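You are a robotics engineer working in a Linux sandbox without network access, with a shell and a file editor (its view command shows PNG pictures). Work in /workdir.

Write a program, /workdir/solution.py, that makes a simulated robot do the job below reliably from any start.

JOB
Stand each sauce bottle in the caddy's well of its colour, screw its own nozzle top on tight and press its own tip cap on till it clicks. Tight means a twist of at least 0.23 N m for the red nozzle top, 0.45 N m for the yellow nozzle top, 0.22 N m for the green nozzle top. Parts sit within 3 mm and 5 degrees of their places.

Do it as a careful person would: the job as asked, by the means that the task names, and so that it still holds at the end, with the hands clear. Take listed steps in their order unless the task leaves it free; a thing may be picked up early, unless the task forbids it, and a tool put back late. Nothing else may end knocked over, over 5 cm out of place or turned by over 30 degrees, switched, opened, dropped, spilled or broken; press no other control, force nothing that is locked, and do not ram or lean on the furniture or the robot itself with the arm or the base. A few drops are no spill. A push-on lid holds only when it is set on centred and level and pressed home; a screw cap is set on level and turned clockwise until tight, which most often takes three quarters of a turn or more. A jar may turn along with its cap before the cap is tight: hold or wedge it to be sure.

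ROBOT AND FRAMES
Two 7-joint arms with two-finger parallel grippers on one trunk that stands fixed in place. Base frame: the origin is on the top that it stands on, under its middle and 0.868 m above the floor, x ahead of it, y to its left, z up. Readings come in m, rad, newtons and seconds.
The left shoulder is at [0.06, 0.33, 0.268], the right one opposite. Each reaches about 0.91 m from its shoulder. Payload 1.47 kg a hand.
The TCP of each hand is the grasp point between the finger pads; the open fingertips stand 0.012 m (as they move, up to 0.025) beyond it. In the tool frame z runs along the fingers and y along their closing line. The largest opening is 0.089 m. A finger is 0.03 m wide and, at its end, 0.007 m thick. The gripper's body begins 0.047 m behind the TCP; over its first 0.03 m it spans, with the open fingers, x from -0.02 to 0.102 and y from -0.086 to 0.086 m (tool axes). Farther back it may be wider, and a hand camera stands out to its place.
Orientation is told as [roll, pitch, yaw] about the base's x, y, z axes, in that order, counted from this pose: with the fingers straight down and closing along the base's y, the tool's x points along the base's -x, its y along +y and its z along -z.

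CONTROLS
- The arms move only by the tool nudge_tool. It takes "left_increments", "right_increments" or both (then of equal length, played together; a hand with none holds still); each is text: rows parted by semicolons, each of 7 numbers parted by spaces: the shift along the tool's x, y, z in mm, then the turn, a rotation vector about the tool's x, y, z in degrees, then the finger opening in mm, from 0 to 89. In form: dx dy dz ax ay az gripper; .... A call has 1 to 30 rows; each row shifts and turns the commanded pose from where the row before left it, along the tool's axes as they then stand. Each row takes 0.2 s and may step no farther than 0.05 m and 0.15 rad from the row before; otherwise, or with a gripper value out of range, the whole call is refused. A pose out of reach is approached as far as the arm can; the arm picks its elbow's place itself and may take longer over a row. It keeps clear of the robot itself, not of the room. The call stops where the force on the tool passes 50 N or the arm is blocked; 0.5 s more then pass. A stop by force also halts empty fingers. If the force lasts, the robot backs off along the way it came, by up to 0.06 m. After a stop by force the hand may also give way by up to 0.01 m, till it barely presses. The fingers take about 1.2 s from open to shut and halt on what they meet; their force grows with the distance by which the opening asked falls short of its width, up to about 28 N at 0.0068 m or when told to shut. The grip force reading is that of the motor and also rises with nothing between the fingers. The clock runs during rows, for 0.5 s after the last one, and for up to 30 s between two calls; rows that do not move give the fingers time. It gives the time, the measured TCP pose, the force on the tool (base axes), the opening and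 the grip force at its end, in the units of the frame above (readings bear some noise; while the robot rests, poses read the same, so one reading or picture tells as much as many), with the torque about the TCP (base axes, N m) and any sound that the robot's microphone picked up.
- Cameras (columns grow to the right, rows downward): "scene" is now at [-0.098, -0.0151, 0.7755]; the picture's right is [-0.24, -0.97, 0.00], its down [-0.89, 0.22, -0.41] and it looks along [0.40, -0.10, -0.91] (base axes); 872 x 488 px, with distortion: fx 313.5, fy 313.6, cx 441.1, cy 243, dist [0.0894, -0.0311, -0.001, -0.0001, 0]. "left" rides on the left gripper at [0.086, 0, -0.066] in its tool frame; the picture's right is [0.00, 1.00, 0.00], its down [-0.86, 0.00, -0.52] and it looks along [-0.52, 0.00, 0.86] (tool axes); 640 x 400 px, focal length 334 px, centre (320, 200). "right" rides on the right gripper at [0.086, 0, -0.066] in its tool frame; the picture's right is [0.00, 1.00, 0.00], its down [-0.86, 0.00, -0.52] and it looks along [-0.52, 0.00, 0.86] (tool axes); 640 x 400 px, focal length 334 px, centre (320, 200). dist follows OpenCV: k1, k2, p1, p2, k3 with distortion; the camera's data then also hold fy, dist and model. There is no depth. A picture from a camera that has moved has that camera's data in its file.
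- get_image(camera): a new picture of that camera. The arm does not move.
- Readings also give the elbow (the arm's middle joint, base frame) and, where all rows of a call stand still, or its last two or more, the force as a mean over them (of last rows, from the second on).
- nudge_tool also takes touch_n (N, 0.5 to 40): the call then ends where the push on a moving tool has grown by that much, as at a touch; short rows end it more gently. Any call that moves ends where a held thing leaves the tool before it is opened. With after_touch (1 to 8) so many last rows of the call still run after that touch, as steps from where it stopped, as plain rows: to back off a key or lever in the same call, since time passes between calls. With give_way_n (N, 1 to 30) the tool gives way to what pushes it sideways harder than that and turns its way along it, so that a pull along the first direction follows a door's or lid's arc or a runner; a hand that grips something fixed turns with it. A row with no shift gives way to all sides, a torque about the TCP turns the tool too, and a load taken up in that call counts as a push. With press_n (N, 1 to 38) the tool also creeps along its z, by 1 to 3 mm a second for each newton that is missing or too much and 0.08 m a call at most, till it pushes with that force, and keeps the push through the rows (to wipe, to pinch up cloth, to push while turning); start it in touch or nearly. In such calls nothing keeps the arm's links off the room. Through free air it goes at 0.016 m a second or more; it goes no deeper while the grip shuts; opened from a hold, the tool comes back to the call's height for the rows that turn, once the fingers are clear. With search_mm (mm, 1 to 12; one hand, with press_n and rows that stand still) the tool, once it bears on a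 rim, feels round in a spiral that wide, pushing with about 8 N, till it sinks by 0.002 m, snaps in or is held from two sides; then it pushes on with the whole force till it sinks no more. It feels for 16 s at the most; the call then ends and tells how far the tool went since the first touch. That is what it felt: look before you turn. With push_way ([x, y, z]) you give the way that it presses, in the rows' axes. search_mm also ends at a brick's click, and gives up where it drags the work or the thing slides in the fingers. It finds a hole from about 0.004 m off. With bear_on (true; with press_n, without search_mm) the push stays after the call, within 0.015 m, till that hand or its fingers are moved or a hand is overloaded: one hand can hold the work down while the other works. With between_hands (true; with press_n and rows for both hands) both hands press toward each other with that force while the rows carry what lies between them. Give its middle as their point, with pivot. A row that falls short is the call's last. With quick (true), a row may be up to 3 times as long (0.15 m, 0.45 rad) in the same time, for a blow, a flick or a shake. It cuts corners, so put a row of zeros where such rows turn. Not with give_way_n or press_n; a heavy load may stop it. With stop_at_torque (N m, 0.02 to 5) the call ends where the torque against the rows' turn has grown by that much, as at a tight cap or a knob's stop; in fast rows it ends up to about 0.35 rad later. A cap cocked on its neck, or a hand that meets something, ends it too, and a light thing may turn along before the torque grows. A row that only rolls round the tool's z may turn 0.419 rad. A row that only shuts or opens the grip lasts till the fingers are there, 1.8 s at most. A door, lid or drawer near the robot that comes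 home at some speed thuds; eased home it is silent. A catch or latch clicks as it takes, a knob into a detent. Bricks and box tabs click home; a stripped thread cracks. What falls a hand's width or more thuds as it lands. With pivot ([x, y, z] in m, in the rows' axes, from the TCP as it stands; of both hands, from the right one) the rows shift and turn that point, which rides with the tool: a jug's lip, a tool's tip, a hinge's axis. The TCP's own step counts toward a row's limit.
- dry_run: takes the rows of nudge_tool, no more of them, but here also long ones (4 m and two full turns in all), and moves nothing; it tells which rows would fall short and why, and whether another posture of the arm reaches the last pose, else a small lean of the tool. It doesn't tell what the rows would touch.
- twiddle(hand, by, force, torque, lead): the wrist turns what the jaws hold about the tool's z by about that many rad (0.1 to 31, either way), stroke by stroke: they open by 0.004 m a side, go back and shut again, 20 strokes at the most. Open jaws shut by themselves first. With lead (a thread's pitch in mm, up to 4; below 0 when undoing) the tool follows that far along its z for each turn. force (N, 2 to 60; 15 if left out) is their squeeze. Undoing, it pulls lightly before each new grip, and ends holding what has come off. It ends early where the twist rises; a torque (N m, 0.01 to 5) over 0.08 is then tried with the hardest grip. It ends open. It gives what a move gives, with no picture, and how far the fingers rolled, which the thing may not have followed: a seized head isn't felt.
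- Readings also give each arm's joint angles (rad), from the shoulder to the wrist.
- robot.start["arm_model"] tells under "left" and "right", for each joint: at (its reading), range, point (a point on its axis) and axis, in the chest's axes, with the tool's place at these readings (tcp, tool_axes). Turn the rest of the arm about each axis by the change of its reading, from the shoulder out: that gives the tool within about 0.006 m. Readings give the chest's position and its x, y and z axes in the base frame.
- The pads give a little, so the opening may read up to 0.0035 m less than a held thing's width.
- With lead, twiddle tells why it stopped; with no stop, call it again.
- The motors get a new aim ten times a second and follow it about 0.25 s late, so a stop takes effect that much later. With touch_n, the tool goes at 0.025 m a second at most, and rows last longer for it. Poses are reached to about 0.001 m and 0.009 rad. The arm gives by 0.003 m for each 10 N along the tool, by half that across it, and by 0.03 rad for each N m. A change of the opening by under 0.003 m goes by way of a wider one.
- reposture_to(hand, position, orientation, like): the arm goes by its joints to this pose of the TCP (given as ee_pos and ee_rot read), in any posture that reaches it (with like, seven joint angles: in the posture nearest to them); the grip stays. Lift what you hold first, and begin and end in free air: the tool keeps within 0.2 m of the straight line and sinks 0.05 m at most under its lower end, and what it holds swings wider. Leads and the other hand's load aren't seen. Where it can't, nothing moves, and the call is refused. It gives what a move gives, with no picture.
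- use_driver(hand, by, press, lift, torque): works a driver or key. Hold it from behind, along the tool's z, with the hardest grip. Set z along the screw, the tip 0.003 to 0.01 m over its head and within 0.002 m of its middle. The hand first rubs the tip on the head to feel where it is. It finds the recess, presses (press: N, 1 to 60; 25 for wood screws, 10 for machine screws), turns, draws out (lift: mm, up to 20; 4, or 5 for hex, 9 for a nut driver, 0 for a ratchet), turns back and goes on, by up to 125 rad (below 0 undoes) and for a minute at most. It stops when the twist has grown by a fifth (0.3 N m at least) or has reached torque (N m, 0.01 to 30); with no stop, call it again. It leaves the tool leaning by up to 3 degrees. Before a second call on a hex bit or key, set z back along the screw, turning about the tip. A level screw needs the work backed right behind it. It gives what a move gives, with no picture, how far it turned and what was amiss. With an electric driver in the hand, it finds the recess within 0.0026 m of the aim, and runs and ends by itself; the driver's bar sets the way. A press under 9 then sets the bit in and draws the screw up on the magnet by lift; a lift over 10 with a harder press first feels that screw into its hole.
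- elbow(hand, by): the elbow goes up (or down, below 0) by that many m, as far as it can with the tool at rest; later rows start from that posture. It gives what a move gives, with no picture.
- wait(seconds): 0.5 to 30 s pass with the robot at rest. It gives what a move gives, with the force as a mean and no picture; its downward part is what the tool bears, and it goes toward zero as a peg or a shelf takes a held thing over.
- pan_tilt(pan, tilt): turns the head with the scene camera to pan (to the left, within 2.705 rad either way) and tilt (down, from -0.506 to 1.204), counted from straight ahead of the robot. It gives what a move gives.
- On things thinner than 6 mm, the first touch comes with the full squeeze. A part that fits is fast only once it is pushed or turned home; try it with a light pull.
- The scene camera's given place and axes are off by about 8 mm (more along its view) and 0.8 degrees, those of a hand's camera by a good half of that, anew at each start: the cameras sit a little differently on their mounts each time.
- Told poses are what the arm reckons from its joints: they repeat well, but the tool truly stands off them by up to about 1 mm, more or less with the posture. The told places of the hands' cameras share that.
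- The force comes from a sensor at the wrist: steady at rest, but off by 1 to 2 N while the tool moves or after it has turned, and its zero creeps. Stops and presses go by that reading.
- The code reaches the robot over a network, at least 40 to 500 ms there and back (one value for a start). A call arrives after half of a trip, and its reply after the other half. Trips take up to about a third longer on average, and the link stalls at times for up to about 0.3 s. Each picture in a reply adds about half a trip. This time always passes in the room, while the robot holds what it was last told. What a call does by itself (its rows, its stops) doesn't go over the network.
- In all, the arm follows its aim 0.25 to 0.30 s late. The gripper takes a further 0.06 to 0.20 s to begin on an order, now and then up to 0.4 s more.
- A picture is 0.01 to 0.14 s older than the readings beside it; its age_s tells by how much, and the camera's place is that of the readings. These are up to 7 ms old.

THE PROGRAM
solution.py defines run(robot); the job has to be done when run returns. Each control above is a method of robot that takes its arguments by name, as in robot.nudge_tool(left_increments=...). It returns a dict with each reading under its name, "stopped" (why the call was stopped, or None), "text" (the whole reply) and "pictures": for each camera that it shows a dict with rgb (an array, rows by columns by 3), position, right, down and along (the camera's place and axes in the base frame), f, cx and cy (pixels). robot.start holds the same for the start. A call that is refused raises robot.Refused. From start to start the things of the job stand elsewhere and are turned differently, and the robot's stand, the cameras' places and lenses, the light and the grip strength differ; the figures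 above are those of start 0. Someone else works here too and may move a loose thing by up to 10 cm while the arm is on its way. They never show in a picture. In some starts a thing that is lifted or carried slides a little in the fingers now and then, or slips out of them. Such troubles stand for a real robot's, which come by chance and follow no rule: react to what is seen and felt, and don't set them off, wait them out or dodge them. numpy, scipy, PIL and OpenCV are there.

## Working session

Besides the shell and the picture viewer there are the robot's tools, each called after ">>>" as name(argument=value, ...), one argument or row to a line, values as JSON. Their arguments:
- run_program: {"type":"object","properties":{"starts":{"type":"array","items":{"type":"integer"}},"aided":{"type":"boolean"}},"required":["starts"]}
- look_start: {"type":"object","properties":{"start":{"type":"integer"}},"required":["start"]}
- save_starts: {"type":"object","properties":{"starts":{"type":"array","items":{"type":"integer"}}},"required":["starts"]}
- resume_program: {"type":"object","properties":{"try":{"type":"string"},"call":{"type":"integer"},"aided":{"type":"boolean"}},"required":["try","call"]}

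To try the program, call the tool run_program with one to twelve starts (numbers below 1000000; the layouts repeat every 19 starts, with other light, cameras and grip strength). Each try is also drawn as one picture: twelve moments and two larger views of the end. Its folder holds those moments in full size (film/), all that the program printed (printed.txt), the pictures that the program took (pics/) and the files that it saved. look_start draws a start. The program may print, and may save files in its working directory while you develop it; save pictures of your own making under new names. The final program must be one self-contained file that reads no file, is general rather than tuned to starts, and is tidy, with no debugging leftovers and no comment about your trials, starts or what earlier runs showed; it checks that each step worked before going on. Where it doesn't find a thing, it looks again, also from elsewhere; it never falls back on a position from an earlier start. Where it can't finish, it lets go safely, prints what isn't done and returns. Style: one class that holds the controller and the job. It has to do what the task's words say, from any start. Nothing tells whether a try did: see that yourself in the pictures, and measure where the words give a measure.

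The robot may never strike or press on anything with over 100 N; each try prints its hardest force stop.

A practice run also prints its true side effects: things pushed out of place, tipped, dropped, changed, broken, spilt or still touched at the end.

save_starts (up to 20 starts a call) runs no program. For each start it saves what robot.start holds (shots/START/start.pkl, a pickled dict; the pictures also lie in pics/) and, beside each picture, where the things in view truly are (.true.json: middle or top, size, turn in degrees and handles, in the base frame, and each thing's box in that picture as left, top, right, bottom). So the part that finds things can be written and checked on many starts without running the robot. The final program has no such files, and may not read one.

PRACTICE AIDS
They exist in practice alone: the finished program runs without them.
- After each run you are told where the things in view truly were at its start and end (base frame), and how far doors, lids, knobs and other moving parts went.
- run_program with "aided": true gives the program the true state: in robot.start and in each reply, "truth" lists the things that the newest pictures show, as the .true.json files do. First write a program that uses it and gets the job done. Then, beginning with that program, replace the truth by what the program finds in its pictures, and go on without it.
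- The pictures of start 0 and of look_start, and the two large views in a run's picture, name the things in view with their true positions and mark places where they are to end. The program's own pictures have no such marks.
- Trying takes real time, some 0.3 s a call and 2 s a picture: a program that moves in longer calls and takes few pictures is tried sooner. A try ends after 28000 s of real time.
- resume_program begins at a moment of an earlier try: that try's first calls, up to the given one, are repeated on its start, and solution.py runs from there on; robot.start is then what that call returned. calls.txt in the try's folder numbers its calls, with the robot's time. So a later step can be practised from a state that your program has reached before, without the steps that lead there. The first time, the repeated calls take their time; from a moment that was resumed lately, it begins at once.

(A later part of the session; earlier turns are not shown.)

View /workdir/work/m.png

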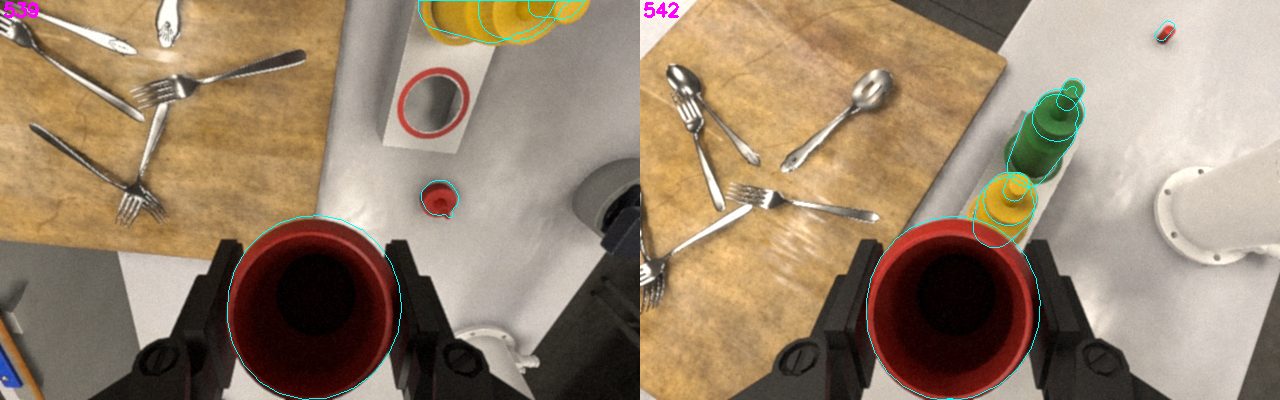

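```bash
cd /workdir && grep -v '^  [0-9]' runs/026_start20/out.txt | grep -A50 'DROP yellow tip' | cut -c1-170; echo ......; grep -v '^  [0-9]' runs/026_start6/out.txt | grep -B42 -m1 'hard to get' | cut -c1-170
```

```text
!!!!! DROP yellow tip cap [ 0.34   -0.1355  0.213 ] [-0.0032 -0.0116  0.    ]
##### Trouble: the yellow tip cap slipped out.
== press_cap yellow tip cap (call 393, cpu 103)
== take yellow tip cap (call 393, cpu 103)
== look_at  (call 393, cpu 103)
     seen right rc 1.00 e1.5 [ 0  0 -1]
== look_at  (call 397, cpu 103)
     seen right rt 1.00 e2.9 [-1 -1  0]; yc 0.97 e3.5 tilt90/88 az-32 [-2  0  0]
== look_at  (call 401, cpu 104)
     seen right rt 1.00 e2.6 [ 1 -1  0]; yc 1.00 e2.3 tilt90/88 az-31 [0 0 0]
== relay yellow tip cap (call 405, cpu 105)
== take yellow tip cap (call 405, cpu 105)
== take red nozzle top (call 407, cpu 106)
== pick right red nozzle top (call 410, cpu 111)
     seen right rt 1.00 e1.8 [ 1 -1  0]; yc 1.00 e2.1 tilt90/88 az-31 [ 1 -1  0]
     seen right rt 0.99 e1.2 [ 1 -1  0]; yc 1.00 e1.7 tilt90/88 az-31 [ 1 -1  0]
== set_down right (call 420, cpu 111)
     gauge [-0.27 -0.   26.61] pitch 0.4 agree 0.59 score 0.42 red nozzle top: err [ 0.5 -0.8 -0.3] true [0.315, 0.11, 0.21] tilt 0
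     seen right 
== take yellow tip cap (call 428, cpu 113)
== relay yellow tip cap (call 428, cpu 113)
== take yellow tip cap (call 428, cpu 113)
== take red nozzle top (call 430, cpu 114)
== pick right red nozzle top (call 433, cpu 119)
     seen right rt 1.00 e1.8 [ 0 -1  0]; yc 1.00 e2.0 tilt90/88 az-30 [1 0 0]
     seen right rt 1.00 e1.2 [ 0 -1  0]; yc 1.00 e1.7 tilt90/88 az-31 [ 1 -1  0]
== set_down right (call 443, cpu 119)
     gauge [-0.23  0.   26.94] pitch -0.0 agree 0.93 score 0.43 red nozzle top: err [-0.2 -1.   0.4] true [0.315, 0.111, 0.21] tilt 0
     seen right yc 0.99 e2.1 tilt90/88 az-30 [1 0 0]
== take yellow tip cap (call 451, cpu 120)
== relay yellow tip cap (call 451, cpu 120)
== take yellow tip cap (call 451, cpu 120)
== take red nozzle top (call 453, cpu 121)
== pick right red nozzle top (call 456, cpu 127)
     seen right rt 1.00 e1.8 [ 0 -1  0]; yc 1.00 e2.0 tilt90/88 az-30 [1 0 0]
     seen right rt 1.00 e1.2 [ 0 -1  0]; yc 1.00 e1.6 tilt90/88 az-31 [1 0 0]
== set_down right (call 464, cpu 127)
     gauge [-0.35  0.   26.77] pitch 0.2 agree 0.89 score 0.43 red nozzle top: err [ 0.1 -0.9 -0.5] true [0.315, 0.111, 0.21] tilt 0
     seen right yc 1.00 e2.0 tilt90/88 az-30 [1 0 0]
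== take yellow tip cap (call 472, cpu 129)
== relay yellow tip cap (call 472, cpu 129)
== take yellow tip cap (call 472, cpu 129)
== take red nozzle top (call 474, cpu 130)
== pick right red nozzle top (call 477, cpu 135)
     seen right rt 1.00 e1.8 [-1 -2  0]; yc 0.99 e2.0 tilt90/88 az-30 [1 0 0]
     seen right rt 1.00 e1.2 [ 0 -1  0]; yc 1.00 e1.6 tilt90/88 az-30 [ 1 -1  0]
== set_down right (call 486, cpu 135)
     gauge [ 0.43  0.   26.81] pitch 0.0 agree 0.86 score 0.47 red nozzle top: err [-0.1 -1.   0.3] true [0.315, 0.111, 0.209] tilt 1
     seen right yc 1.00 e2.0 tilt90/88 az-30 [1 0 0]
== take yellow tip cap (call 494, cpu 137)
== relay yellow tip cap (call 494, cpu 137)
......
     gauge [ 3.54 -0.   30.34] pitch -11.5 agree 0.44 score 0.46 green tip cap: err [ 0.1  0.5 -0.3] true [0.3, -0.505, 0.195] tilt 0
     seen right rc 1.00 e2.4 tilt90/88 az-163 [-1  1  0]
== take red tip cap (call 672, cpu 170)
== relay red tip cap (call 672, cpu 170)
== take red tip cap (call 672, cpu 170)
== take green tip cap (call 673, cpu 170)
== pick right green tip cap (call 675, cpu 175)
     seen right rc 1.00 e2.2 tilt90/88 az-166 [-1  1  0]; gc 1.00 e1.8 [ 0  1 -1]
     seen right rc 1.00 e2.2 tilt90/88 az-166 [-1  1  0]; gc 1.00 e1.2 [ 0  1 -1]
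== set_down right (call 683, cpu 176)
     gauge [ 3.05 -0.   31.17] pitch -11.6 agree 0.57 score 0.42 green tip cap: err [-0.6  0.3 -0.5] true [0.3, -0.505, 0.195] tilt 0
     seen right rc 1.00 e2.3 tilt90/88 az-166 [-2  1  0]
== take red tip cap (call 690, cpu 177)
== relay red tip cap (call 690, cpu 177)
== take red tip cap (call 690, cpu 177)
== take green tip cap (call 691, cpu 178)
== pick right green tip cap (call 693, cpu 181)
     seen right rc 1.00 e2.2 tilt90/88 az-166 [-1  1  0]; gc 1.00 e1.8 [ 0  0 -1]
     seen right rc 1.00 e2.2 tilt90/88 az-166 [-1  1  0]; gc 1.00 e1.2 [ 0  0 -1]
== set_down right (call 701, cpu 182)
     gauge [ 4.05 -0.   30.64] pitch -11.5 agree 0.54 score 0.43 green tip cap: err [-0.5  0.3 -0.5] true [0.303, -0.504, 0.195] tilt 0
     seen right rc 1.00 e2.2 tilt90/88 az-166 [-1  1  0]
== take red tip cap (call 708, cpu 184)
== relay red tip cap (call 708, cpu 184)
== take red tip cap (call 708, cpu 184)
== take green tip cap (call 709, cpu 185)
== pick right green tip cap (call 711, cpu 190)
     seen right rc 1.00 e2.2 tilt90/88 az-166 [-1  2  0]; gc 1.00 e1.8 [ 0  1 -1]
     seen right rc 1.00 e2.2 tilt90/88 az-166 [-1  2  0]; gc 1.00 e1.2 [ 0  0 -1]
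== set_down right (call 719, cpu 191)
     gauge [ 3.14 -0.   30.45] pitch -11.6 agree 0.52 score 0.44 green tip cap: err [-0.2  0.  -1.1] true [0.3, -0.505, 0.196] tilt 0
     seen right rc 1.00 e2.3 tilt90/88 az-166 [-1  1  0]
== take red tip cap (call 726, cpu 193)
== relay red tip cap (call 726, cpu 193)
== take red tip cap (call 726, cpu 193)
== take green tip cap (call 727, cpu 193)
== pick right green tip cap (call 729, cpu 197)
     seen right rc 1.00 e2.2 tilt90/88 az-167 [-1  1  0]; gc 1.00 e1.8 [ 0  1 -1]
     seen right rc 1.00 e2.2 tilt90/88 az-167 [-1  1  0]; gc 1.00 e1.2 [ 1  0 -1]
== set_down right (call 737, cpu 198)
     gauge [ 2.78 -0.   29.94] pitch -11.5 agree 0.43 score 0.44 green tip cap: err [-0.8  0.6 -0.7] true [0.301, -0.506, 0.196] tilt 0
     seen right rc 1.00 e2.3 tilt90/88 az-166 [-1  1  0]
##### Trouble: the red tip cap is hard to get at.
```

```bash
cd /workdir && grep -v '^  [0-9]' runs/026_start21/out.txt | sed -n '/DROP green tip/,/not found/p' | cut -c1-200 | grep -v '^     seen [a-z]* $' | head -50; for s in 24 31 22 18 21 23 6 20; do echo -- $s; grep -v '^  [0-9]' runs/026_start$s/out.txt | grep -A6 DROP | grep -o 'DROP.*\|[ryg][btc] [0-9.]* e[0-9.]* tilt[^;]*' | cut -c1-100; done
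```

```text
!!!!! DROP green tip cap [ 0.0491 -0.5753  0.2163] [0. 0. 0.]
##### Trouble: the green tip cap slipped out.
== relay green tip cap (call 43, cpu 21)
== look_at  (call 43, cpu 21)
     seen right yt 0.96 e2.8 [-1  2  0]
== look_at  (call 47, cpu 21)
     seen right rb 1.00 e3.0 [ 0  2 -1]; rc 1.00 e2.9 [ 1  2 -1]; yt 0.96 e2.8 [-1  2  0]; yc 1.00 e2.3 [-1 -2 -1]
== look_at  (call 51, cpu 22)
     seen right rc 1.00 e2.9 [ 1  2 -1]; yt 0.96 e2.8 [-1  2  0]; yc 1.00 e2.3 [-1 -2 -1]; gt 0.99 e4.2 [2 1 0]
     seen scene rt 1.00 e2.4 [ 2 -1  0]; yb 1.00 e4.1 [-2  0 -1]; gb 0.99 e2.4 [ 0  0 -1]
     seen right rb 1.00 e3.7 [ 2 -2 -1]; rt 1.00 e2.4 [ 2 -1  0]; rc 1.00 e2.9 [ 1  2 -1]; yb 0.96 e3.9 [-2  0 -1]; yt 0.96 e2.8 [-1  2  0]; gb 0.99 e2.4 [ 0  0 -1]
     seen left rt 1.00 e2.4 [ 2 -1  0]; gb 0.99 e2.4 [ 0  0 -1]
     seen right rb 1.00 e3.7 [ 2 -2 -1]; rt 1.00 e2.8 [ 0 -1  0]; yb 0.87 e3.3 [ 0 -1 -1]; yt 0.96 e2.8 [-1  2  0]; yc 1.00 e2.3 [-1 -2 -1]; gb 0.99 e2.4 [ 0  0 -1]
     seen left rt 1.00 e2.8 [ 0 -1  0]
     seen right rb 0.80 e4.5 [ 0 -1 -1]; rt 1.00 e2.8 [ 0 -1  0]; rc 1.00 e2.4 [ 1  0 -1]; yb 0.87 e3.3 [ 0 -1 -1]; yt 0.96 e2.8 [-1  2  0]; yc 1.00 e2.3 [-1 -2 -1]; gt 1.00 e2.6 [ 2 -2  0]
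     seen right rt 1.00 e3.4 [2 0 0]; yb 1.00 e3.9 [ 3  1 -1]; yc 1.00 e2.3 [-1 -2 -1]; gb 0.99 e2.4 [ 0  0 -1]
     seen left rt 1.00 e3.4 [2 0 0]; yb 1.00 e3.9 [ 3  1 -1]; gb 0.99 e2.4 [ 0  0 -1]
     seen right rb 0.99 e4.0 [-2  1 -1]; rc 1.00 e2.4 [ 1  0 -1]; yt 0.96 e2.8 [-1  2  0]; yc 1.00 e2.3 [-1 -2 -1]; gt 0.99 e2.7 [1 2 0]
     seen right rt 1.00 e3.4 [2 0 0]; yt 0.99 e3.2 [ 2 -1  0]; yc 1.00 e2.3 [-1 -2 -1]
     seen right rt 0.81 e4.0 [ 0 -1  0]; yb 1.00 e3.9 [ 3  1 -1]; yc 1.00 e2.3 [-1 -2 -1]; gb 0.99 e2.4 [ 0  0 -1]
     seen right rb 0.94 e2.9 [ 0 -1 -1]; rt 0.81 e4.0 [ 0 -1  0]; rc 1.00 e2.2 [ 1  0 -1]; yt 0.99 e3.2 [ 2 -1  0]; yc 1.00 e2.3 [-1 -2 -1]
     seen right rt 1.00 e2.8 [2 0 0]; gb 0.99 e2.4 [ 0  0 -1]
     seen left rt 1.00 e2.8 [2 0 0]; yb 1.00 e3.9 [ 3  1 -1]; yc 1.00 e2.3 [-1 -2 -1]; gb 0.99 e2.4 [ 0  0 -1]
     seen right rb 0.94 e2.9 [ 0 -1 -1]; rc 1.00 e2.2 [ 1  0 -1]; yt 0.99 e3.2 [ 2 -1  0]; yc 1.00 e2.3 [-1 -2 -1]; gt 0.99 e3.1 [1 0 0]
     seen right rb 0.94 e2.9 [ 0 -1 -1]; yt 0.99 e3.6 [ 1 -2  0]; yc 1.00 e2.3 [-1 -2 -1]
     seen left rt 1.00 e2.8 [2 0 0]; yb 1.00 e3.9 [ 3  1 -1]; gb 0.99 e2.4 [ 0  0 -1]
     seen right rb 0.94 e2.9 [ 0 -1 -1]; rt 1.00 e2.4 [ 0 -2  0]; rc 1.00 e2.2 [ 1  0 -1]; yb 0.89 e3.2 [ 1 -1 -1]; yt 0.99 e3.6 [ 1 -2  0]; yc 1.00 e2.3 [-1 -2 -1]
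     seen left rt 1.00 e2.4 [ 0 -2  0]; yb 0.89 e3.2 [ 1 -1 -1]; yt 0.99 e3.6 [ 1 -2  0]; gb 0.99 e2.4 [ 0  0 -1]
     seen right rb 1.00 e2.7 [-1 -1 -1]; rc 1.00 e2.5 [ 1  0 -1]; yt 0.99 e3.5 [-2  0  0]; gt 0.99 e3.2 [ 2 -1  0]
     seen left gc 0.92 e13.4 tilt90/90 az-59 [887 891 868]
== look_at  (call 207, cpu 42)
== look_at  (call 212, cpu 42)
== look_at  (call 217, cpu 43)
     seen scene rt 1.00 e2.4 [ 0 -2  0]; yb 0.89 e3.2 [ 1 -1 -1]; gb 0.99 e2.4 [ 0  0 -1]
     seen right rb 1.00 e2.7 [-1 -1 -1]; rt 1.00 e2.4 [ 0 -2  0]; rc 1.00 e2.5 [ 1  0 -1]; yb 0.99 e3.6 [-2  0 -1]; yt 0.99 e3.7 [ 2 -1  0]; gb 0.99 e2.4 [ 0  0 -1]
     seen left gb 0.99 e2.4 [ 0  0 -1]
     seen right rb 1.00 e2.7 [-1 -1 -1]; rt 1.00 e2.8 [ 0 -1  0]; yb 0.91 e3.0 [ 0 -1 -1]; yt 0.99 e3.7 [ 2 -1  0]; yc 1.00 e2.3 [-1 -2 -1]; gb 0.98 e3.0 [-2 -1 -1]
     seen left rt 1.00 e2.8 [ 0 -1  0]
     seen right rb 1.00 e2.7 [-1 -1 -1]; rt 1.00 e2.8 [ 0 -1  0]; rc 1.00 e2.4 [ 1  0 -1]; yb 0.91 e3.0 [ 0 -1 -1]; yt 0.99 e3.7 [ 2 -1  0]; yc 1.00 e2.3 [-1 -2 -1]; gt 1.00 e2.7 [ 2 -2  0]
     seen right rt 1.00 e3.3 [2 0 0]; rc 1.00 e2.4 [ 1  0 -1]; yb 1.00 e3.7 [ 2  1 -1]; yt 0.99 e3.7 [ 2 -1  0]; yc 1.00 e2.3 [-1 -2 -1]; gb 0.98 e3.0 [-2 -1 -1]
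     seen left rt 1.00 e3.3 [2 0 0]; gb 0.98 e3.0 [-2 -1 -1]
     seen right rb 1.00 e2.7 [-1 -1 -1]; rc 1.00 e2.4 [ 1  0 -1]; yt 0.99 e3.7 [ 2 -1  0]; yc 1.00 e2.3 [-1 -2 -1]; gt 0.99 e2.7 [1 1 0]
     seen right rt 1.00 e3.3 [2 0 0]; yt 1.00 e3.1 [ 1 -1  0]; yc 1.00 e2.3 [-1 -2 -1]
     seen right rt 0.81 e4.1 [ 0 -1  0]; yb 1.00 e3.7 [ 2  1 -1]; yc 1.00 e2.3 [-1 -2 -1]; gb 1.00 e3.3 [-1 -1 -1]
     seen right rb 0.93 e3.0 [ 0 -1 -1]; rt 0.81 e4.1 [ 0 -1  0]; rc 1.00 e2.2 [ 1  0 -1]; yt 1.00 e3.1 [ 1 -1  0]; yc 1.00 e2.3 [-1 -2 -1]
     seen right rt 1.00 e2.8 [2 0 0]; gb 0.77 e3.7 [ 0  1 -1]
     seen left rt 1.00 e2.8 [2 0 0]; yb 1.00 e3.7 [ 2  1 -1]; yc 1.00 e2.3 [-1 -2 -1]; gb 0.77 e3.7 [ 0  1 -1]
     seen right rb 0.93 e3.0 [ 0 -1 -1]; rc 1.00 e2.2 [ 1  0 -1]; yt 1.00 e3.1 [ 1 -1  0]; yc 1.00 e2.3 [-1 -2 -1]; gt 0.99 e3.1 [1 0 0]
     seen right rb 0.93 e3.0 [ 0 -1 -1]; yt 0.97 e3.8 [ 1 -2  0]; yc 1.00 e2.3 [-1 -2 -1]
     seen left rt 1.00 e2.8 [2 0 0]; yb 1.00 e3.7 [ 2  1 -1]; gb 0.77 e3.7 [ 0  1 -1]
-- 24
DROP red tip cap [ 0.1795 -0.3131  0.2173] [0.0131 0.0213 0.    ]
DROP green sauce bottle [0.161  0.1294 0.2936] [ 0.0032 -0.0116  0.    ]
gb 0.82 e3.3 tilt0/0 az0 [-1 -1 -1]
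DROP green nozzle top [ 0.2723 -0.7047  0.2121] [0. 0. 0.]
rc 1.00 e3.4 tilt0/0 az0 [ 1  2 -1]
gt 1.00 e2.7 tilt120/121 az-134 [ 1  1 -1]
DROP red nozzle top [ 0.1886 -0.0572  0.2119] [ 0.0187 -0.0166  0.    ]
rt 1.00 e2.1 tilt0/0 az0 [0 1 0]
-- 31
DROP green nozzle top [ 0.2064 -0.4618  0.217 ] [0.0057 0.0106 0.    ]
gt 0.98 e3.2 tilt0/0 az0 [-1  1  0]
gt 1.00 e2.3 tilt0/0 az0 [-1  1  0]
DROP green tip cap [ 0.0995 -0.5198  0.2175] [0.0169 0.0184 0.    ]
gt 0.97 e3.7 tilt0/0 az0 [-2  2  0]
gc 1.00 e2.3 tilt0/88 az0 [1 0 2]
gt 1.00 e2.2 tilt0/0 az0 [-2  2  0]
gc 1.00 e2.3 tilt90/88 az-177 [-1  0  0]
DROP red nozzle top [0.1464 0.0698 0.2115] [ 0.0066 -0.01    0.    ]
rt 1.00 e2.2 tilt0/0 az0 [-1  1  0]
DROP red tip cap [ 0.346  -0.5164  0.2129] [-0.0019  0.0118  0.    ]
rc 0.95 e2.6 tilt0/0 az0 [ 0  0 -1]
-- 22
DROP green tip cap [ 0.3529 -0.3492  0.2126] [-0.  0.  0.]
gc 0.96 e3.3 tilt90/88 az114 [-2 -1  0]
DROP yellow nozzle top [ 0.2241 -0.3862  0.2156] [0. 0. 0.]
yt 0.99 e2.4 tilt120/114 az62 [ 2  0 -3]
yt 0.84 e3.1 tilt120/114 az64 [ 1  2 -3]
gc 0.99 e3.1 tilt0/0 az0 [-2 -1 -1]
DROP yellow tip cap [ 0.098  -0.0877  0.2153] [ 0.0108 -0.0053  0.    ]
yc 0.83 e3.6 tilt0/0 az0 [ 0  0 -1]
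yt 0.99 e8.6 tilt120/90 az-91 [  1 -31  -8]
yc 0.80 e3.6 tilt0/0 az0 [ 0  0 -1]
-- 18
DROP yellow nozzle top [ 0.1818 -0.4103  0.2158] [0.0095 0.0074 0.    ]
yt 0.94 e2.4 tilt120/121 az61 [ 0  1 -1]
yt 0.99 e2.2 tilt120/121 az62 [-1  0 -1]
DROP green nozzle top [ 0.2587 -0.6685  0.211 ] [0.0025 0.0249 0.    ]
DROP red nozzle top [0.2599 0.0837 0.2111] [ 0. -0.  0.]
rt 1.00 e2.0 tilt0/0 az0 [ 0 -3  0]
yt 0.99 e2.2 tilt120/121 az62 [-1  0 -1]
DROP red tip cap [ 0.3226 -0.654   0.2128] [-0.  0.  0.]
rc 0.98 e2.4 tilt0/0 az0 [ 1  1 -1]
-- 21
DROP green tip cap [ 0.0491 -0.5753  0.2163] [0. 0. 0.]
DROP yellow sauce bottle [ 0.3035 -0.1196  0.2932] [-0.0022 -0.0249  0.    ]
yb 1.00 e2.9 tilt90/90 az110 [-2 -1  0]
DROP red nozzle top [ 0.1865 -0.0946  0.2109] [ 0. -0.  0.]
rt 1.00 e2.3 tilt0/0 az0 [1 0 0]
DROP red tip cap [ 0.2751 -0.6268  0.2128] [0.0007 0.025  0.    ]
rc 1.00 e2.0 tilt90/88 az118 [1 1 0]
-- 23
DROP green nozzle top [ 0.1949 -0.331   0.2153] [0.0098 0.0069 0.    ]
gt 1.00 e1.9 tilt0/0 az0 [-1  0  0]
gt 1.00 e1.9 tilt0/0 az0 [-1  0  0]
DROP red nozzle top [0.2537 0.0777 0.2116] [ 0. -0.  0.]
rt 1.00 e2.3 tilt120/121 az21 [ 0  0 -1]
DROP red tip cap [ 0.3074 -0.5258  0.2127] [-0.  0.  0.]
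rc 0.99 e2.4 tilt0/0 az0 [-1  0 -1]
-- 6
DROP red nozzle top [ 0.1503 -0.085   0.2142] [ 0.011  -0.0048  0.    ]
rt 1.00 e2.1 tilt0/0 az0 [ 0 -3  0]
rt 1.00 e2.3 tilt0/0 az0 [-1 -2  0]
DROP red tip cap [ 0.1679 -0.4901  0.2169] [0. 0. 0.]
rt 0.99 e2.5 tilt0/0 az0 [ 0 -1  0]
rt 1.00 e2.0 tilt0/0 az0 [0 0 0]
rc 0.97 e3.9 tilt90/88 az-158 [-2  2  0]
DROP green nozzle top [ 0.3569 -0.5982  0.2118] [-0.0062  0.0242  0.    ]
rt 1.00 e2.0 tilt0/0 az0 [0 0 0]
rc 1.00 e2.1 tilt90/88 az-170 [-2  1  0]
-- 20
DROP green nozzle top [ 0.1719 -0.3997  0.2159] [ 0. -0.  0.]
gt 1.00 e2.3 tilt0/0 az0 [ 0 -1  0]
gt 1.00 e2.3 tilt0/0 az0 [0 0 0]
DROP yellow tip cap [ 0.34   -0.1355  0.213 ] [-0.0032 -0.0116  0.    ]
```

```bash
cd /workdir && wc src/job.py && sed -n 1,420p src/job.py
```

```text
 1510  9157 80877 src/job.py
"""Stands each sauce bottle in its well, screws its nozzle top on and presses its tip cap on."""
from types import SimpleNamespace as Record

import cv2
import numpy as np
from scipy.ndimage import distance_transform_edt, map_coordinates
from scipy.optimize import differential_evolution
from scipy.sparse.csgraph import dijkstra
from scipy.spatial.distance import cdist
from scipy.spatial.transform import Rotation

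# The job. Lengths are in metres, except in the tables marked mm.
TIGHT = {"red": 0.23, "yellow": 0.45, "green": 0.22}
NAMES = {"bottle": "sauce bottle", "top": "nozzle top", "cap": "tip cap"}
OUTLINES = {  # (radius, height) in mm from the foot up; all parts are turned shapes
    "bottle": [(24.5, 0), (26, 2), (26, 115), (17.8, 127), (17.8, 145)],
    "top": [(21.2, 0), (21, 16.7), (20.6, 17.9), (8.8, 17.9), (6.4, 34), (3.7, 34), (3.7, 45), (2.4, 50)],
    "cap": [(8, 0), (8, 20.2)]}
RIMS = {"bottle": (1,), "top": (0, 1, 4), "cap": (0, 1)}  # the corners of each outline that show as edges
PINCH = {"bottle": 0.100, "top": 0.009, "cap": 0.010}  # where the pads go, above the foot
FALLEN_PINCH = {"bottle": 0.100, "top": 0.018, "cap": 0.012}
FALLEN_TILTS = {"bottle": [np.pi / 2], "top": [np.pi / 2, 2.09], "cap": [np.pi / 2]}  # how each can lie
# The leans of the hand between which a part can be stood up, and the tilt from which it rights itself.
STANDING = {"bottle": (-0.9, 1.4, 0.0), "top": (-0.6, 1.1, 0.5), "cap": (-0.6, 1.1, 0.25)}
SEAT = {"bottle": 0.007, "top": 0.137, "cap": 0.171}  # height of each foot once it is home
THREAD_START = 0.145  # height of a top's foot when it sits loose on the neck
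THREAD_PITCH = 0.003
CADDY_HEIGHT = 0.052
CADDY_RIM = np.array([0.047, 0.040])  # how far it reaches past its wells, along and across
RING_RADIUS, RING_HALF_WIDTH = 0.0316, 0.003
BOARD_HEIGHT = 0.045  # with the cutlery on it
TRANSIT_HEIGHT = 0.165  # on its way the hand stays above anything that stands on the table

# Colours: hue range in degrees, least saturation, and the weights that measure their strength.
COLOURS = {"red": (-18, 18, 0.35, (1, -0.5, -0.5)),
           "yellow": (38.5, 62, 0.55, (0.5, 0.5, -1)),
           "green": (90, 165, 0.22, (-0.5, 1, -0.5))}
EDGE_LOSS = 0.5  # pixels by which blur shrinks a coloured outline
FAINT_EDGE = 0.02  # an edge of this slope counts half as much as a strong one
SHAPE_CELL, SHAPE_MARGIN = 0.0005, 0.03
MAP_CORNER, MAP_CELL, MAP_SIZE = np.array([-0.2, -1.0]), 0.002, (500, 1000)

# The robot, as capsules (ends and radius in mm): its camera pole in the base frame, and the links
# of the right arm from its shoulder with all joints at zero. The left arm is their mirror image.
POLE = [((0, 0, 0), (0, 0, 30), 50), ((0, 0, 100), (-157, 0, 720), 20), ((-90, 0, 85), (50, 0, 85), 30)]
LINKS = [
    [((0, 0, -268), (0, 0, -255), 60), ((0, 0, -225), (0, 0, -215), 66), ((0, 0, -190), (0, 0, -120), 56)],
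    [((0, 0, -110), (0, 0, 0), 48), ((0, -5, 0), (0, 30, 0), 52)],
    [((0, 75, 0), (0, 75, 110), 48), ((0, 70, 115), (0, 0, 125), 48), ((0, 0, 120), (0, 0, 190), 48)],
    [((0, 0, 190), (52, 15, 293), 47), ((52, 15, 293), (52, -60, 293), 48)],
    [((52, -65, 293), (-25, -55, 380), 38), ((-25, -50, 385), (-25, 0, 390), 42)],
    [((-25, 0, 390), (-25, 0, 500), 40), ((-25, 0, 500), (-25, -55, 560), 33),
     ((-25, -60, 560), (-25, -60, 635), 37)],
    [((-25, 0, 635), (-101, 0, 630), 43), ((-101, 0, 620), (-101, 0, 710), 40)]]
PALM = [((0, -27, -72), (0, 27, -72), 25), ((0, -14, -108), (0, 14, -108), 37),
        ((0, -24, -150), (0, 24, -150), 42), ((-38, 0, -82), (-38, 0, -102), 17),
        ((93, -5, -76), (93, 5, -76), 21), ((72, 0, -93), (50, 0, -110), 14)]
SELF_MARGIN = 0.014  # the controller keeps this much more room round the open gripper, and half of it at the camera
FULL_OPENING = 0.089
YAWS = np.linspace(-np.pi, np.pi, 24, endpoint=False)
FAN = np.linspace(-1, 1, 5)
STATIONS = [(0, 0.33), (-0.8, 0.38), (0.8, 0.38), (-1.3, 0.45), (1.5, 0.42)]  # outward angle and reach of lookouts
LEANS = (0, -0.6, -0.45, -0.3, -0.2, 0.2, 0.35, 0.5, 0.65, 0.8, 1.0)
EASY = 2.8  # the highest effort of a way down that still counts as easy
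HANDS = ("left", "right")
UP = np.array([0.0, 0.0, 1.0])
DOWNWARD = np.diag([-1.0, 1.0, -1.0])


def pose(position, rotation):
    """Homogeneous transform(s) from position(s) and rotation matrix or matrices."""
    out = np.zeros(np.broadcast_shapes(np.shape(position)[:-1], np.shape(rotation)[:-2]) + (4, 4))
    out[..., :3, :3], out[..., :3, 3], out[..., 3, 3] = rotation, position, 1
    return out


def shifted(poses, by):
    return pose(poses[..., :3, 3] + by, poses[..., :3, :3])


def moved(poses, points):
    return points @ np.swapaxes(poses[..., :3, :3], -1, -2) + poses[..., None, :3, 3]


def spin(vector):
    return Rotation.from_rotvec(vector).as_matrix()


def facing(yaw, lean=0.0):
    """Tool orientation(s) with a level closing line; a positive lean raises the hand's camera."""
    return Rotation.from_euler("ZY", np.stack(np.broadcast_arrays(yaw, lean), -1)).as_matrix() @ DOWNWARD


def bearing(vector):
    return np.arctan2(vector[..., 1], vector[..., 0])


def wrapped(angle):
    return (angle + np.pi) % (2 * np.pi) - np.pi


def length(vectors):
    return np.linalg.norm(vectors, axis=-1)


def balls_of(capsules):
    """Fills capsules (mm) with balls: rows of x, y, z and radius (m)."""
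    return np.vstack([np.linspace((*a, r), (*b, r), 2 + int(length(np.subtract(a, b)) / r / 0.9))
                      for a, b, r in capsules]) / 1000


def fingertip(opening):
    """How far the fingertips stand beyond the TCP."""
    return np.interp(opening, [0.017, 0.043, 0.052, 0.07, FULL_OPENING], [0.025, 0.0236, 0.0223, 0.0183, 0.012])


def heading(tool):
    """The yaw of a tool whose closing line is level."""
    return bearing(tool[:2, 1]) - np.pi / 2


def pitch(axis):
    """The lean at which the hand holds an axis, given in the tool frame, upright."""
    return np.arctan2(axis[0], -axis[2])


def adjust(residuals, spreads, scales):
    """Robust least squares for small corrections. Spreads say how large each may be expected to be;
    one round is run for each of the scales, beyond which a residual counts as an outlier."""
    spreads = np.asarray(spreads, float)
    x = np.zeros(len(spreads))
    for scale in scales:
        values = residuals(x)
        slopes = np.stack([residuals(x + step) - values for step in np.diag(spreads * 0.02)], 1) / 0.02
        weighted = slopes.T / (1 + (values / scale) ** 2) ** 2 / 4
        x -= spreads * np.linalg.solve(weighted @ slopes + np.eye(len(x)), weighted @ values + x / spreads)
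    return x


class SauceBottleJob:
    """Controller and job. A step that goes wrong raises RuntimeError and is then tried anew."""

    def __init__(self, robot):
        self.robot = robot
        self.now = robot.start
        self.failures = (RuntimeError, robot.Refused)
        self.random = np.random.default_rng(0)
        self.arms = {hand: self.model_arm(hand) for hand in HANDS}
        self.shapes = {kind: self.model_shape(kind) for kind in OUTLINES}
        self.keep_out = self.hand_balls(FULL_OPENING)
        self.keep_out[:, 3] += SELF_MARGIN * np.where(self.keep_out[:, 0] < 0.045, 1, 0.5)
        self.opening = dict.fromkeys(HANDS, FULL_OPENING)
        self.load = dict.fromkeys(HANDS)
        self.trail = {hand: [self.joints(hand)] for hand in HANDS}  # the postures that each arm has travelled to
        self.mounts = {}  # measured corrections of the cameras' told places
        # A part's stage goes from "loose" over "held" and "set" to "home".
        self.parts = {(kind, colour): Record(kind=kind, colour=colour, stage="loose", foot=None, axis=UP,
                                             error=1.0, score=0.0, sure=False, lost_at=None, view=None)
                      for colour in COLOURS for kind in OUTLINES}
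        self.clicked = False
        self.wells = {}
        self.board = np.zeros(MAP_SIZE, bool)
        self.board_distance = np.ones(MAP_SIZE)
        self.main, self.helper = "right", "left"

    # ---------------------------------------------------------------- readings and kinematics

    def tool(self, hand):
        return pose(self.now[hand + "_ee_pos"],
                    Rotation.from_euler("xyz", self.now[hand + "_ee_rot"]).as_matrix() @ DOWNWARD)

    def joints(self, hand):
        return np.array(self.now[hand + "_joint angles"], float)

    def width(self, hand):
        return self.now[hand + "_width"]

    def model_arm(self, hand):
        model = self.now["arm_model"][hand]
        chest = pose(self.now["chest position"], np.transpose(self.now["chest axes"]))
        points = moved(chest, np.array(model["point"]))
        axes = np.array(model["axis"]) @ chest[:3, :3].T
        axes /= length(axes)[:, None]
        twists = np.zeros((7, 4, 4))
        twists[:, :3, :3] = np.cross(np.eye(3), axes[:, None])
        twists[:, :3, 3] = np.cross(points, axes)
        limits = np.array(model["range"], float)
        limits[3, 1], limits[5] = 3.1, np.clip(limits[5], -1.5, 2.2)  # farther, the arm folds onto itself
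        arm = Record(at=np.array(model["at"]), points=points, axes=axes, twists=twists, limits=limits,
                     shoulder=points[0], side=np.sign(points[0, 1]),
                     tool=chest @ pose(model["tcp"], np.transpose(model["tool_axes"])))
        arm.balls = [balls_of(link) * (1, -arm.side, 1, 1) for link in LINKS]
        for balls, frame in zip(arm.balls, self.frames(arm, np.zeros((1, 7)))[0]):
            balls[:, :3] = moved(np.linalg.inv(frame), balls[:, :3] + arm.shoulder)
        return arm

    @staticmethod
    def frames(arm, q):
        """For each posture, how the base and the seven links have moved from the model's posture."""
        angles = (q - arm.at)[..., None, None]
        turns = np.eye(4) + np.sin(angles) * arm.twists + (1 - np.cos(angles)) * (arm.twists @ arm.twists)
        frames = [np.tile(np.eye(4), (len(q), 1, 1))]
        for joint in range(7):
            frames.append(frames[-1] @ turns[:, joint])
        return np.stack(frames, 1)

    def tool_at(self, hand, q):
        arm = self.arms[hand]
        return self.frames(arm, np.atleast_2d(q))[:, 7] @ arm.tool

    def solve(self, hand, goals, q, rounds, ease=0):
        """Inverse kinematics from the postures q on; the first `ease` rounds also shun joint limits."""
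        arm = self.arms[hand]
        low, high = arm.limits.T
        for count in range(rounds):
            frames = self.frames(arm, q)
            tools = frames[:, 7] @ arm.tool
            axes = (frames[:, :7, :3, :3] @ arm.axes[..., None])[..., 0]
            points = moved(frames[:, :7], arm.points[:, None])[:, :, 0]
            turn = Rotation.from_matrix(goals[:, :3, :3] @ tools[:, :3, :3].transpose(0, 2, 1)).as_rotvec()
            error = np.hstack([goals[:, :3, 3] - tools[:, :3, 3], 0.3 * turn])
            slopes = np.dstack([np.cross(axes, tools[:, None, :3, 3] - points), 0.3 * axes])
            push = (np.clip(q, low + 0.4, high - 0.4) - q) * (count < ease) * (0, 1, 0, 2, 0, 1, 0)
            rest = error - (push[:, None] @ slopes)[:, 0]
            gram = slopes.transpose(0, 2, 1) @ slopes + 1e-4 * np.eye(6)
            step = push + (slopes @ np.linalg.solve(gram, rest[..., None]))[..., 0]
            q = q + step / np.maximum(1, np.abs(step).max(1) / 0.4)[:, None]
            q[:, 1::2] = np.clip(q[:, 1::2], low[1::2], high[1::2])
        return q, length(error) < 0.001

    # ---------------------------------------------------------------- clearance

    def hand_balls(self, opening, load=None):
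        """The gripper, and what it carries, in the tool frame."""
        half, tip = 500 * opening, 1000 * fingertip(opening)
        capsules = list(PALM)
        for side in (-1, 1):
            for out, back, reach, radius in ((4, 6, 10, 5.5), (5, 17, 10, 6), (6, 29, 9, 7), (9, 44, 7, 9),
                                             (18, 60, 4, 12), (30, 75, 4, 13)):
                capsules.append(((-reach, side * (half + out), tip - back),
                                 (reach, side * (half + out), tip - back), radius))
        if load:
            shape = self.shapes[load.part.kind]
            ends = [1000 * (load.foot + h * load.axis) for h in (shape.radius, shape.height - shape.radius)]
            capsules.append((*ends, 1000 * shape.radius))
        return balls_of(capsules)

    def body(self, hand, q, gripper):
        """Centres (for each posture), radii and link numbers of the balls that stand for an arm."""
        arm = self.arms[hand]
        frames = self.frames(arm, q)
        frames[:, 7] = frames[:, 7] @ arm.tool
        groups = arm.balls + [gripper]
        centres = np.hstack([moved(frames[:, link], balls[:, :3]) for link, balls in enumerate(groups)])
        return centres, np.vstack(groups)[:, 3], np.repeat(np.arange(8), [len(balls) for balls in groups])

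    def clearance(self, hand, q, gripper, floor=0.0, skip=(), other=None):
        """The least gap between the arm and anything else for each posture; negative if there is none.
        `other` is a posture to assume for the other arm."""
        if len(q) > 200:
            return np.hstack([self.clearance(hand, some, gripper, floor, skip, other)
                              for some in np.array_split(q, 1 + len(q) // 200)])
        centres, radii, links = self.body(hand, q, np.vstack([gripper, self.keep_out]))
        root, far = links <= 2, links >= 5
        squares = (centres[:, far] ** 2).sum(2)[..., None] + (centres[:, root] ** 2).sum(2)[:, None]
        apart = np.sqrt(np.maximum(squares - 2 * centres[:, far] @ centres[:, root].transpose(0, 2, 1), 0))
        own = (apart - radii[root] - radii[far, None]).min((1, 2)) - 0.005

        moving = np.flatnonzero(links >= 2)[:-len(self.keep_out)]
        centres, links = centres[:, moving], links[moving]
        radii = radii[moving] + np.where(links == 7, 0, 0.008)
        mate = HANDS[hand == "left"]
        mate_q = self.joints(mate) if other is None else other
        mate_centres, mate_radii, _ = self.body(mate, mate_q[None], self.hand_balls(self.width(mate)))
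        fixed = np.vstack([np.c_[mate_centres[0], mate_radii], balls_of(POLE)])
        gaps = (cdist(centres.reshape(-1, 3), fixed[:, :3]) - fixed[:, 3]).min(1).reshape(len(q), -1) - 0.004
        for part in self.parts.values():
            if part.foot is not None and not any(part is skipped for skipped in skip):
                shape = self.shapes[part.kind]
                offsets = centres - part.foot - part.axis * shape.height / 2
                along = offsets @ part.axis
                across = length(offsets - along[..., None] * part.axis)
                beyond = np.maximum([across - shape.radius, np.abs(along) - shape.height / 2], 0)
                gaps = np.minimum(gaps, np.hypot(*beyond) - min(part.error, 0.01))
        for distance, height in ((self.caddy_distance(centres), CADDY_HEIGHT),
                                 (self.on_map(self.board_distance, centres), BOARD_HEIGHT)):
            gaps = np.minimum(gaps, np.hypot(distance, np.maximum(centres[..., 2] - height, 0)))
        gaps = np.minimum((gaps - radii).min(1), own)

        lowest = np.where(links == 7, floor, max(floor - 0.02, 0.02)) + radii
        astray = (centres[..., 2] < lowest) | (np.abs(centres[..., 0] - 0.13) > 0.52)
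        return np.where(astray.any(1), -1, gaps)

    def caddy_distance(self, points):
        if len(self.wells) < len(COLOURS):
            return np.ones(points.shape[:-1])
        wells = np.array(list(self.wells.values()))
        sides = np.linalg.svd(wells - wells.mean(0))[2]
        reach = np.abs((wells - wells.mean(0)) @ sides.T).max(0) + CADDY_RIM
        return length(np.maximum(np.abs((points[..., :2] - wells.mean(0)) @ sides.T) - reach, 0))

    @staticmethod
    def on_map(grid, points):
        cells = np.clip((points[..., :2] - MAP_CORNER) / MAP_CELL + 0.5, 0, np.subtract(MAP_SIZE, 1)).astype(int)
        return grid[cells[..., 0], cells[..., 1]]

    # ---------------------------------------------------------------- planning

    def hovering(self, goals, gripper, level):
        """The goals raised until the hand and its load are above the given level."""
        lowest = (moved(goals, gripper[:, :3])[..., 2] - gripper[:, 3]).min(-1)
        return shifted(goals, np.maximum(level - lowest, 0)[..., None] * UP)

    def descents(self, hand, goals, opening, level=TRANSIT_HEIGHT + 0.02, skip=(), other=None, swing=0.0):
        """Ways to go straight down to any of the goals from above the level, the best first.
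        With `swing`, the hand must be free to turn that far clockwise at the goal."""
        arm, here = self.arms[hand], self.joints(hand)
        low, high = arm.limits.T
        seeds = 6
        goals = np.repeat(goals, seeds, 0)
        q = np.tile([0, -0.2, 0, 2.1, 0, 1.2, 0], (len(goals), 1)).astype(float)
        q[:, 0] = bearing(goals[:, :3, 3] - arm.shoulder) * arm.axes[0, 2]
        noise = self.random.normal(size=q.shape) * (0.8, 0.4, 0.8, 0.3, 1.3, 0.6, 1.5)
        noise[0::seeds] = 0
        q += noise
        q[1::seeds] = here
        q, reached = self.solve(hand, goals, q, 40, ease=30)
        q[:, 0::2] = wrapped(q[:, 0::2])
        goals, path = goals[reached], q[reached][:, None]
        if not len(goals):
            return []

        gripper, loaded = self.hand_balls(opening), self.hand_balls(opening, self.load[hand])
        hovers = self.hovering(goals, loaded, level)
        valid = np.ones(len(goals), bool)
        for share in (0.15, 0.3, 0.5, 0.75, 1):
            q, reached = self.solve(hand, goals + share * (hovers - goals), path[:, -1], 6)
            valid &= reached
            path = np.hstack([path, q[:, None]])
        clockwise = np.eye(7)[6] * np.sign(arm.axes[6] @ arm.tool[:3, 2])
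        path = np.hstack([path[:, :1] + clockwise * turn for turn in np.arange(swing, 0, -0.2)] + [path])
        slack = np.minimum(path - low, high - path).min(1)
        valid &= slack.min(1) > 0.04
        goals, hovers, path, slack = goals[valid], hovers[valid], path[valid], slack[valid]
        if not len(goals):
            return []

        gaps = self.clearance(hand, path.reshape(-1, 7), gripper, 0, skip, other).reshape(len(path), -1).min(1)
        gaps = np.minimum(gaps, self.clearance(hand, path[:, -1], loaded, TRANSIT_HEIGHT, (), other))
        # Effort grows with tight gaps, joints near their limits, a twisted arm and fast-turning joints.
        efforts = (0.03 / np.clip(gaps + 0.004, 0.004, 0.04)
                   + 4 * (np.maximum(0.35 - slack, 0) * (1, 1, 1, 2, 1, 1, 1)).sum(1)
                   + 0.15 * (path[:, -1, [2, 4]] ** 2).sum(1)
                   + 0.4 * np.abs(path[:, -1] - path[:, -6])[:, 0::2].sum(1))
        costs = efforts + (0.3 if self.load[hand] else 0.12) * length((path[:, -1] - here) * (1, 1, 1, 1, 1, 1, 0.6))
        return [Record(goal=goals[i], hover=hovers[i], q=path[i, -1], low_q=path[i, -6], opening=opening, swing=swing,
                       effort=efforts[i], cost=costs[i]) for i in np.argsort(costs) if gaps[i] > 0.001]

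    def route(self, hand, goal):
        """Postures that lead to the goal posture along straight lines in joint space, or None."""
        start, load = self.joints(hand), self.load[hand]
        gripper = self.hand_balls(self.width(hand), load)
        ends = np.array([start, goal])
        at_ends = self.clearance(hand, ends, gripper).min()
        needed = min(0.02, at_ends - 0.3 * abs(at_ends) - 0.002)

        def allowed(q):
            free = self.clearance(hand, q, gripper, TRANSIT_HEIGHT) > needed
            if load and load.part.kind == "bottle":
                heights = self.tool_at(hand, np.vstack([ends, q]))[:, 2, :3] @ load.axis
                free &= np.arccos(heights[2:].clip(-1, 1)) < np.arccos(heights[:2].min().clip(-1, 1)) + 0.6
            return free

        def open_between(a, b):
            return allowed(np.linspace(a, b, 3 + int(np.abs(b - a) @ (25, 25, 20, 20, 12, 12, 6)))).all()

        def way_through(nodes):
            nodes = np.vstack([ends, nodes[allowed(nodes)][:150]])
            weights, passed = cdist(nodes, nodes) + 0.3, set()
            for _ in range(160):
                following = dijkstra(weights, indices=1, return_predecessors=True)[1]
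                if following[0] < 0:
                    break
                path = [0]
                while path[-1] != 1:
                    path.append(following[path[-1]])
                for a, b in zip(path, path[1:]):
                    if (a, b) not in passed and not open_between(nodes[a], nodes[b]):
                        weights[a, b] = weights[b, a] = np.inf
                        break
                    passed.add((a, b))
                else:
                    return list(nodes[path[1:]])
            return None

        def scattered(spread):
            nodes = self.random.permutation(np.linspace(start, goal, 500))
            nodes += self.random.normal(size=nodes.shape) * self.random.uniform(0.05, spread, (len(nodes), 1))
            return np.clip(nodes, *(self.arms[hand].limits + (0.1, -0.1)).T)

        if open_between(start, goal):
            return [goal]
        return way_through(scattered(0.6)) or way_through(np.array(self.trail[hand][-10:])) or way_through(scattered(1.2))

    # ---------------------------------------------------------------- moves

    def command(self, control, **arguments):
        """Calls a control, keeps its readings, and returns why it stopped early, if it did."""
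        self.now = getattr(self.robot, control)(**arguments)
        sounds = self.now["text"].partition("heard:")[2]
        self.clicked |= "snap" in sounds or "click" in sounds
        for hand, load in self.load.items():
            if load and self.width(hand) < 1.2 * self.shapes[load.part.kind].radius:
                self.load[hand] = None
                self.lose(load.part, self.tool(hand)[:3, 3])
                raise RuntimeError(f"the {self.name(load.part)} slipped out")
        return self.now["stopped"]

    @staticmethod
    def row(step, opening):
```

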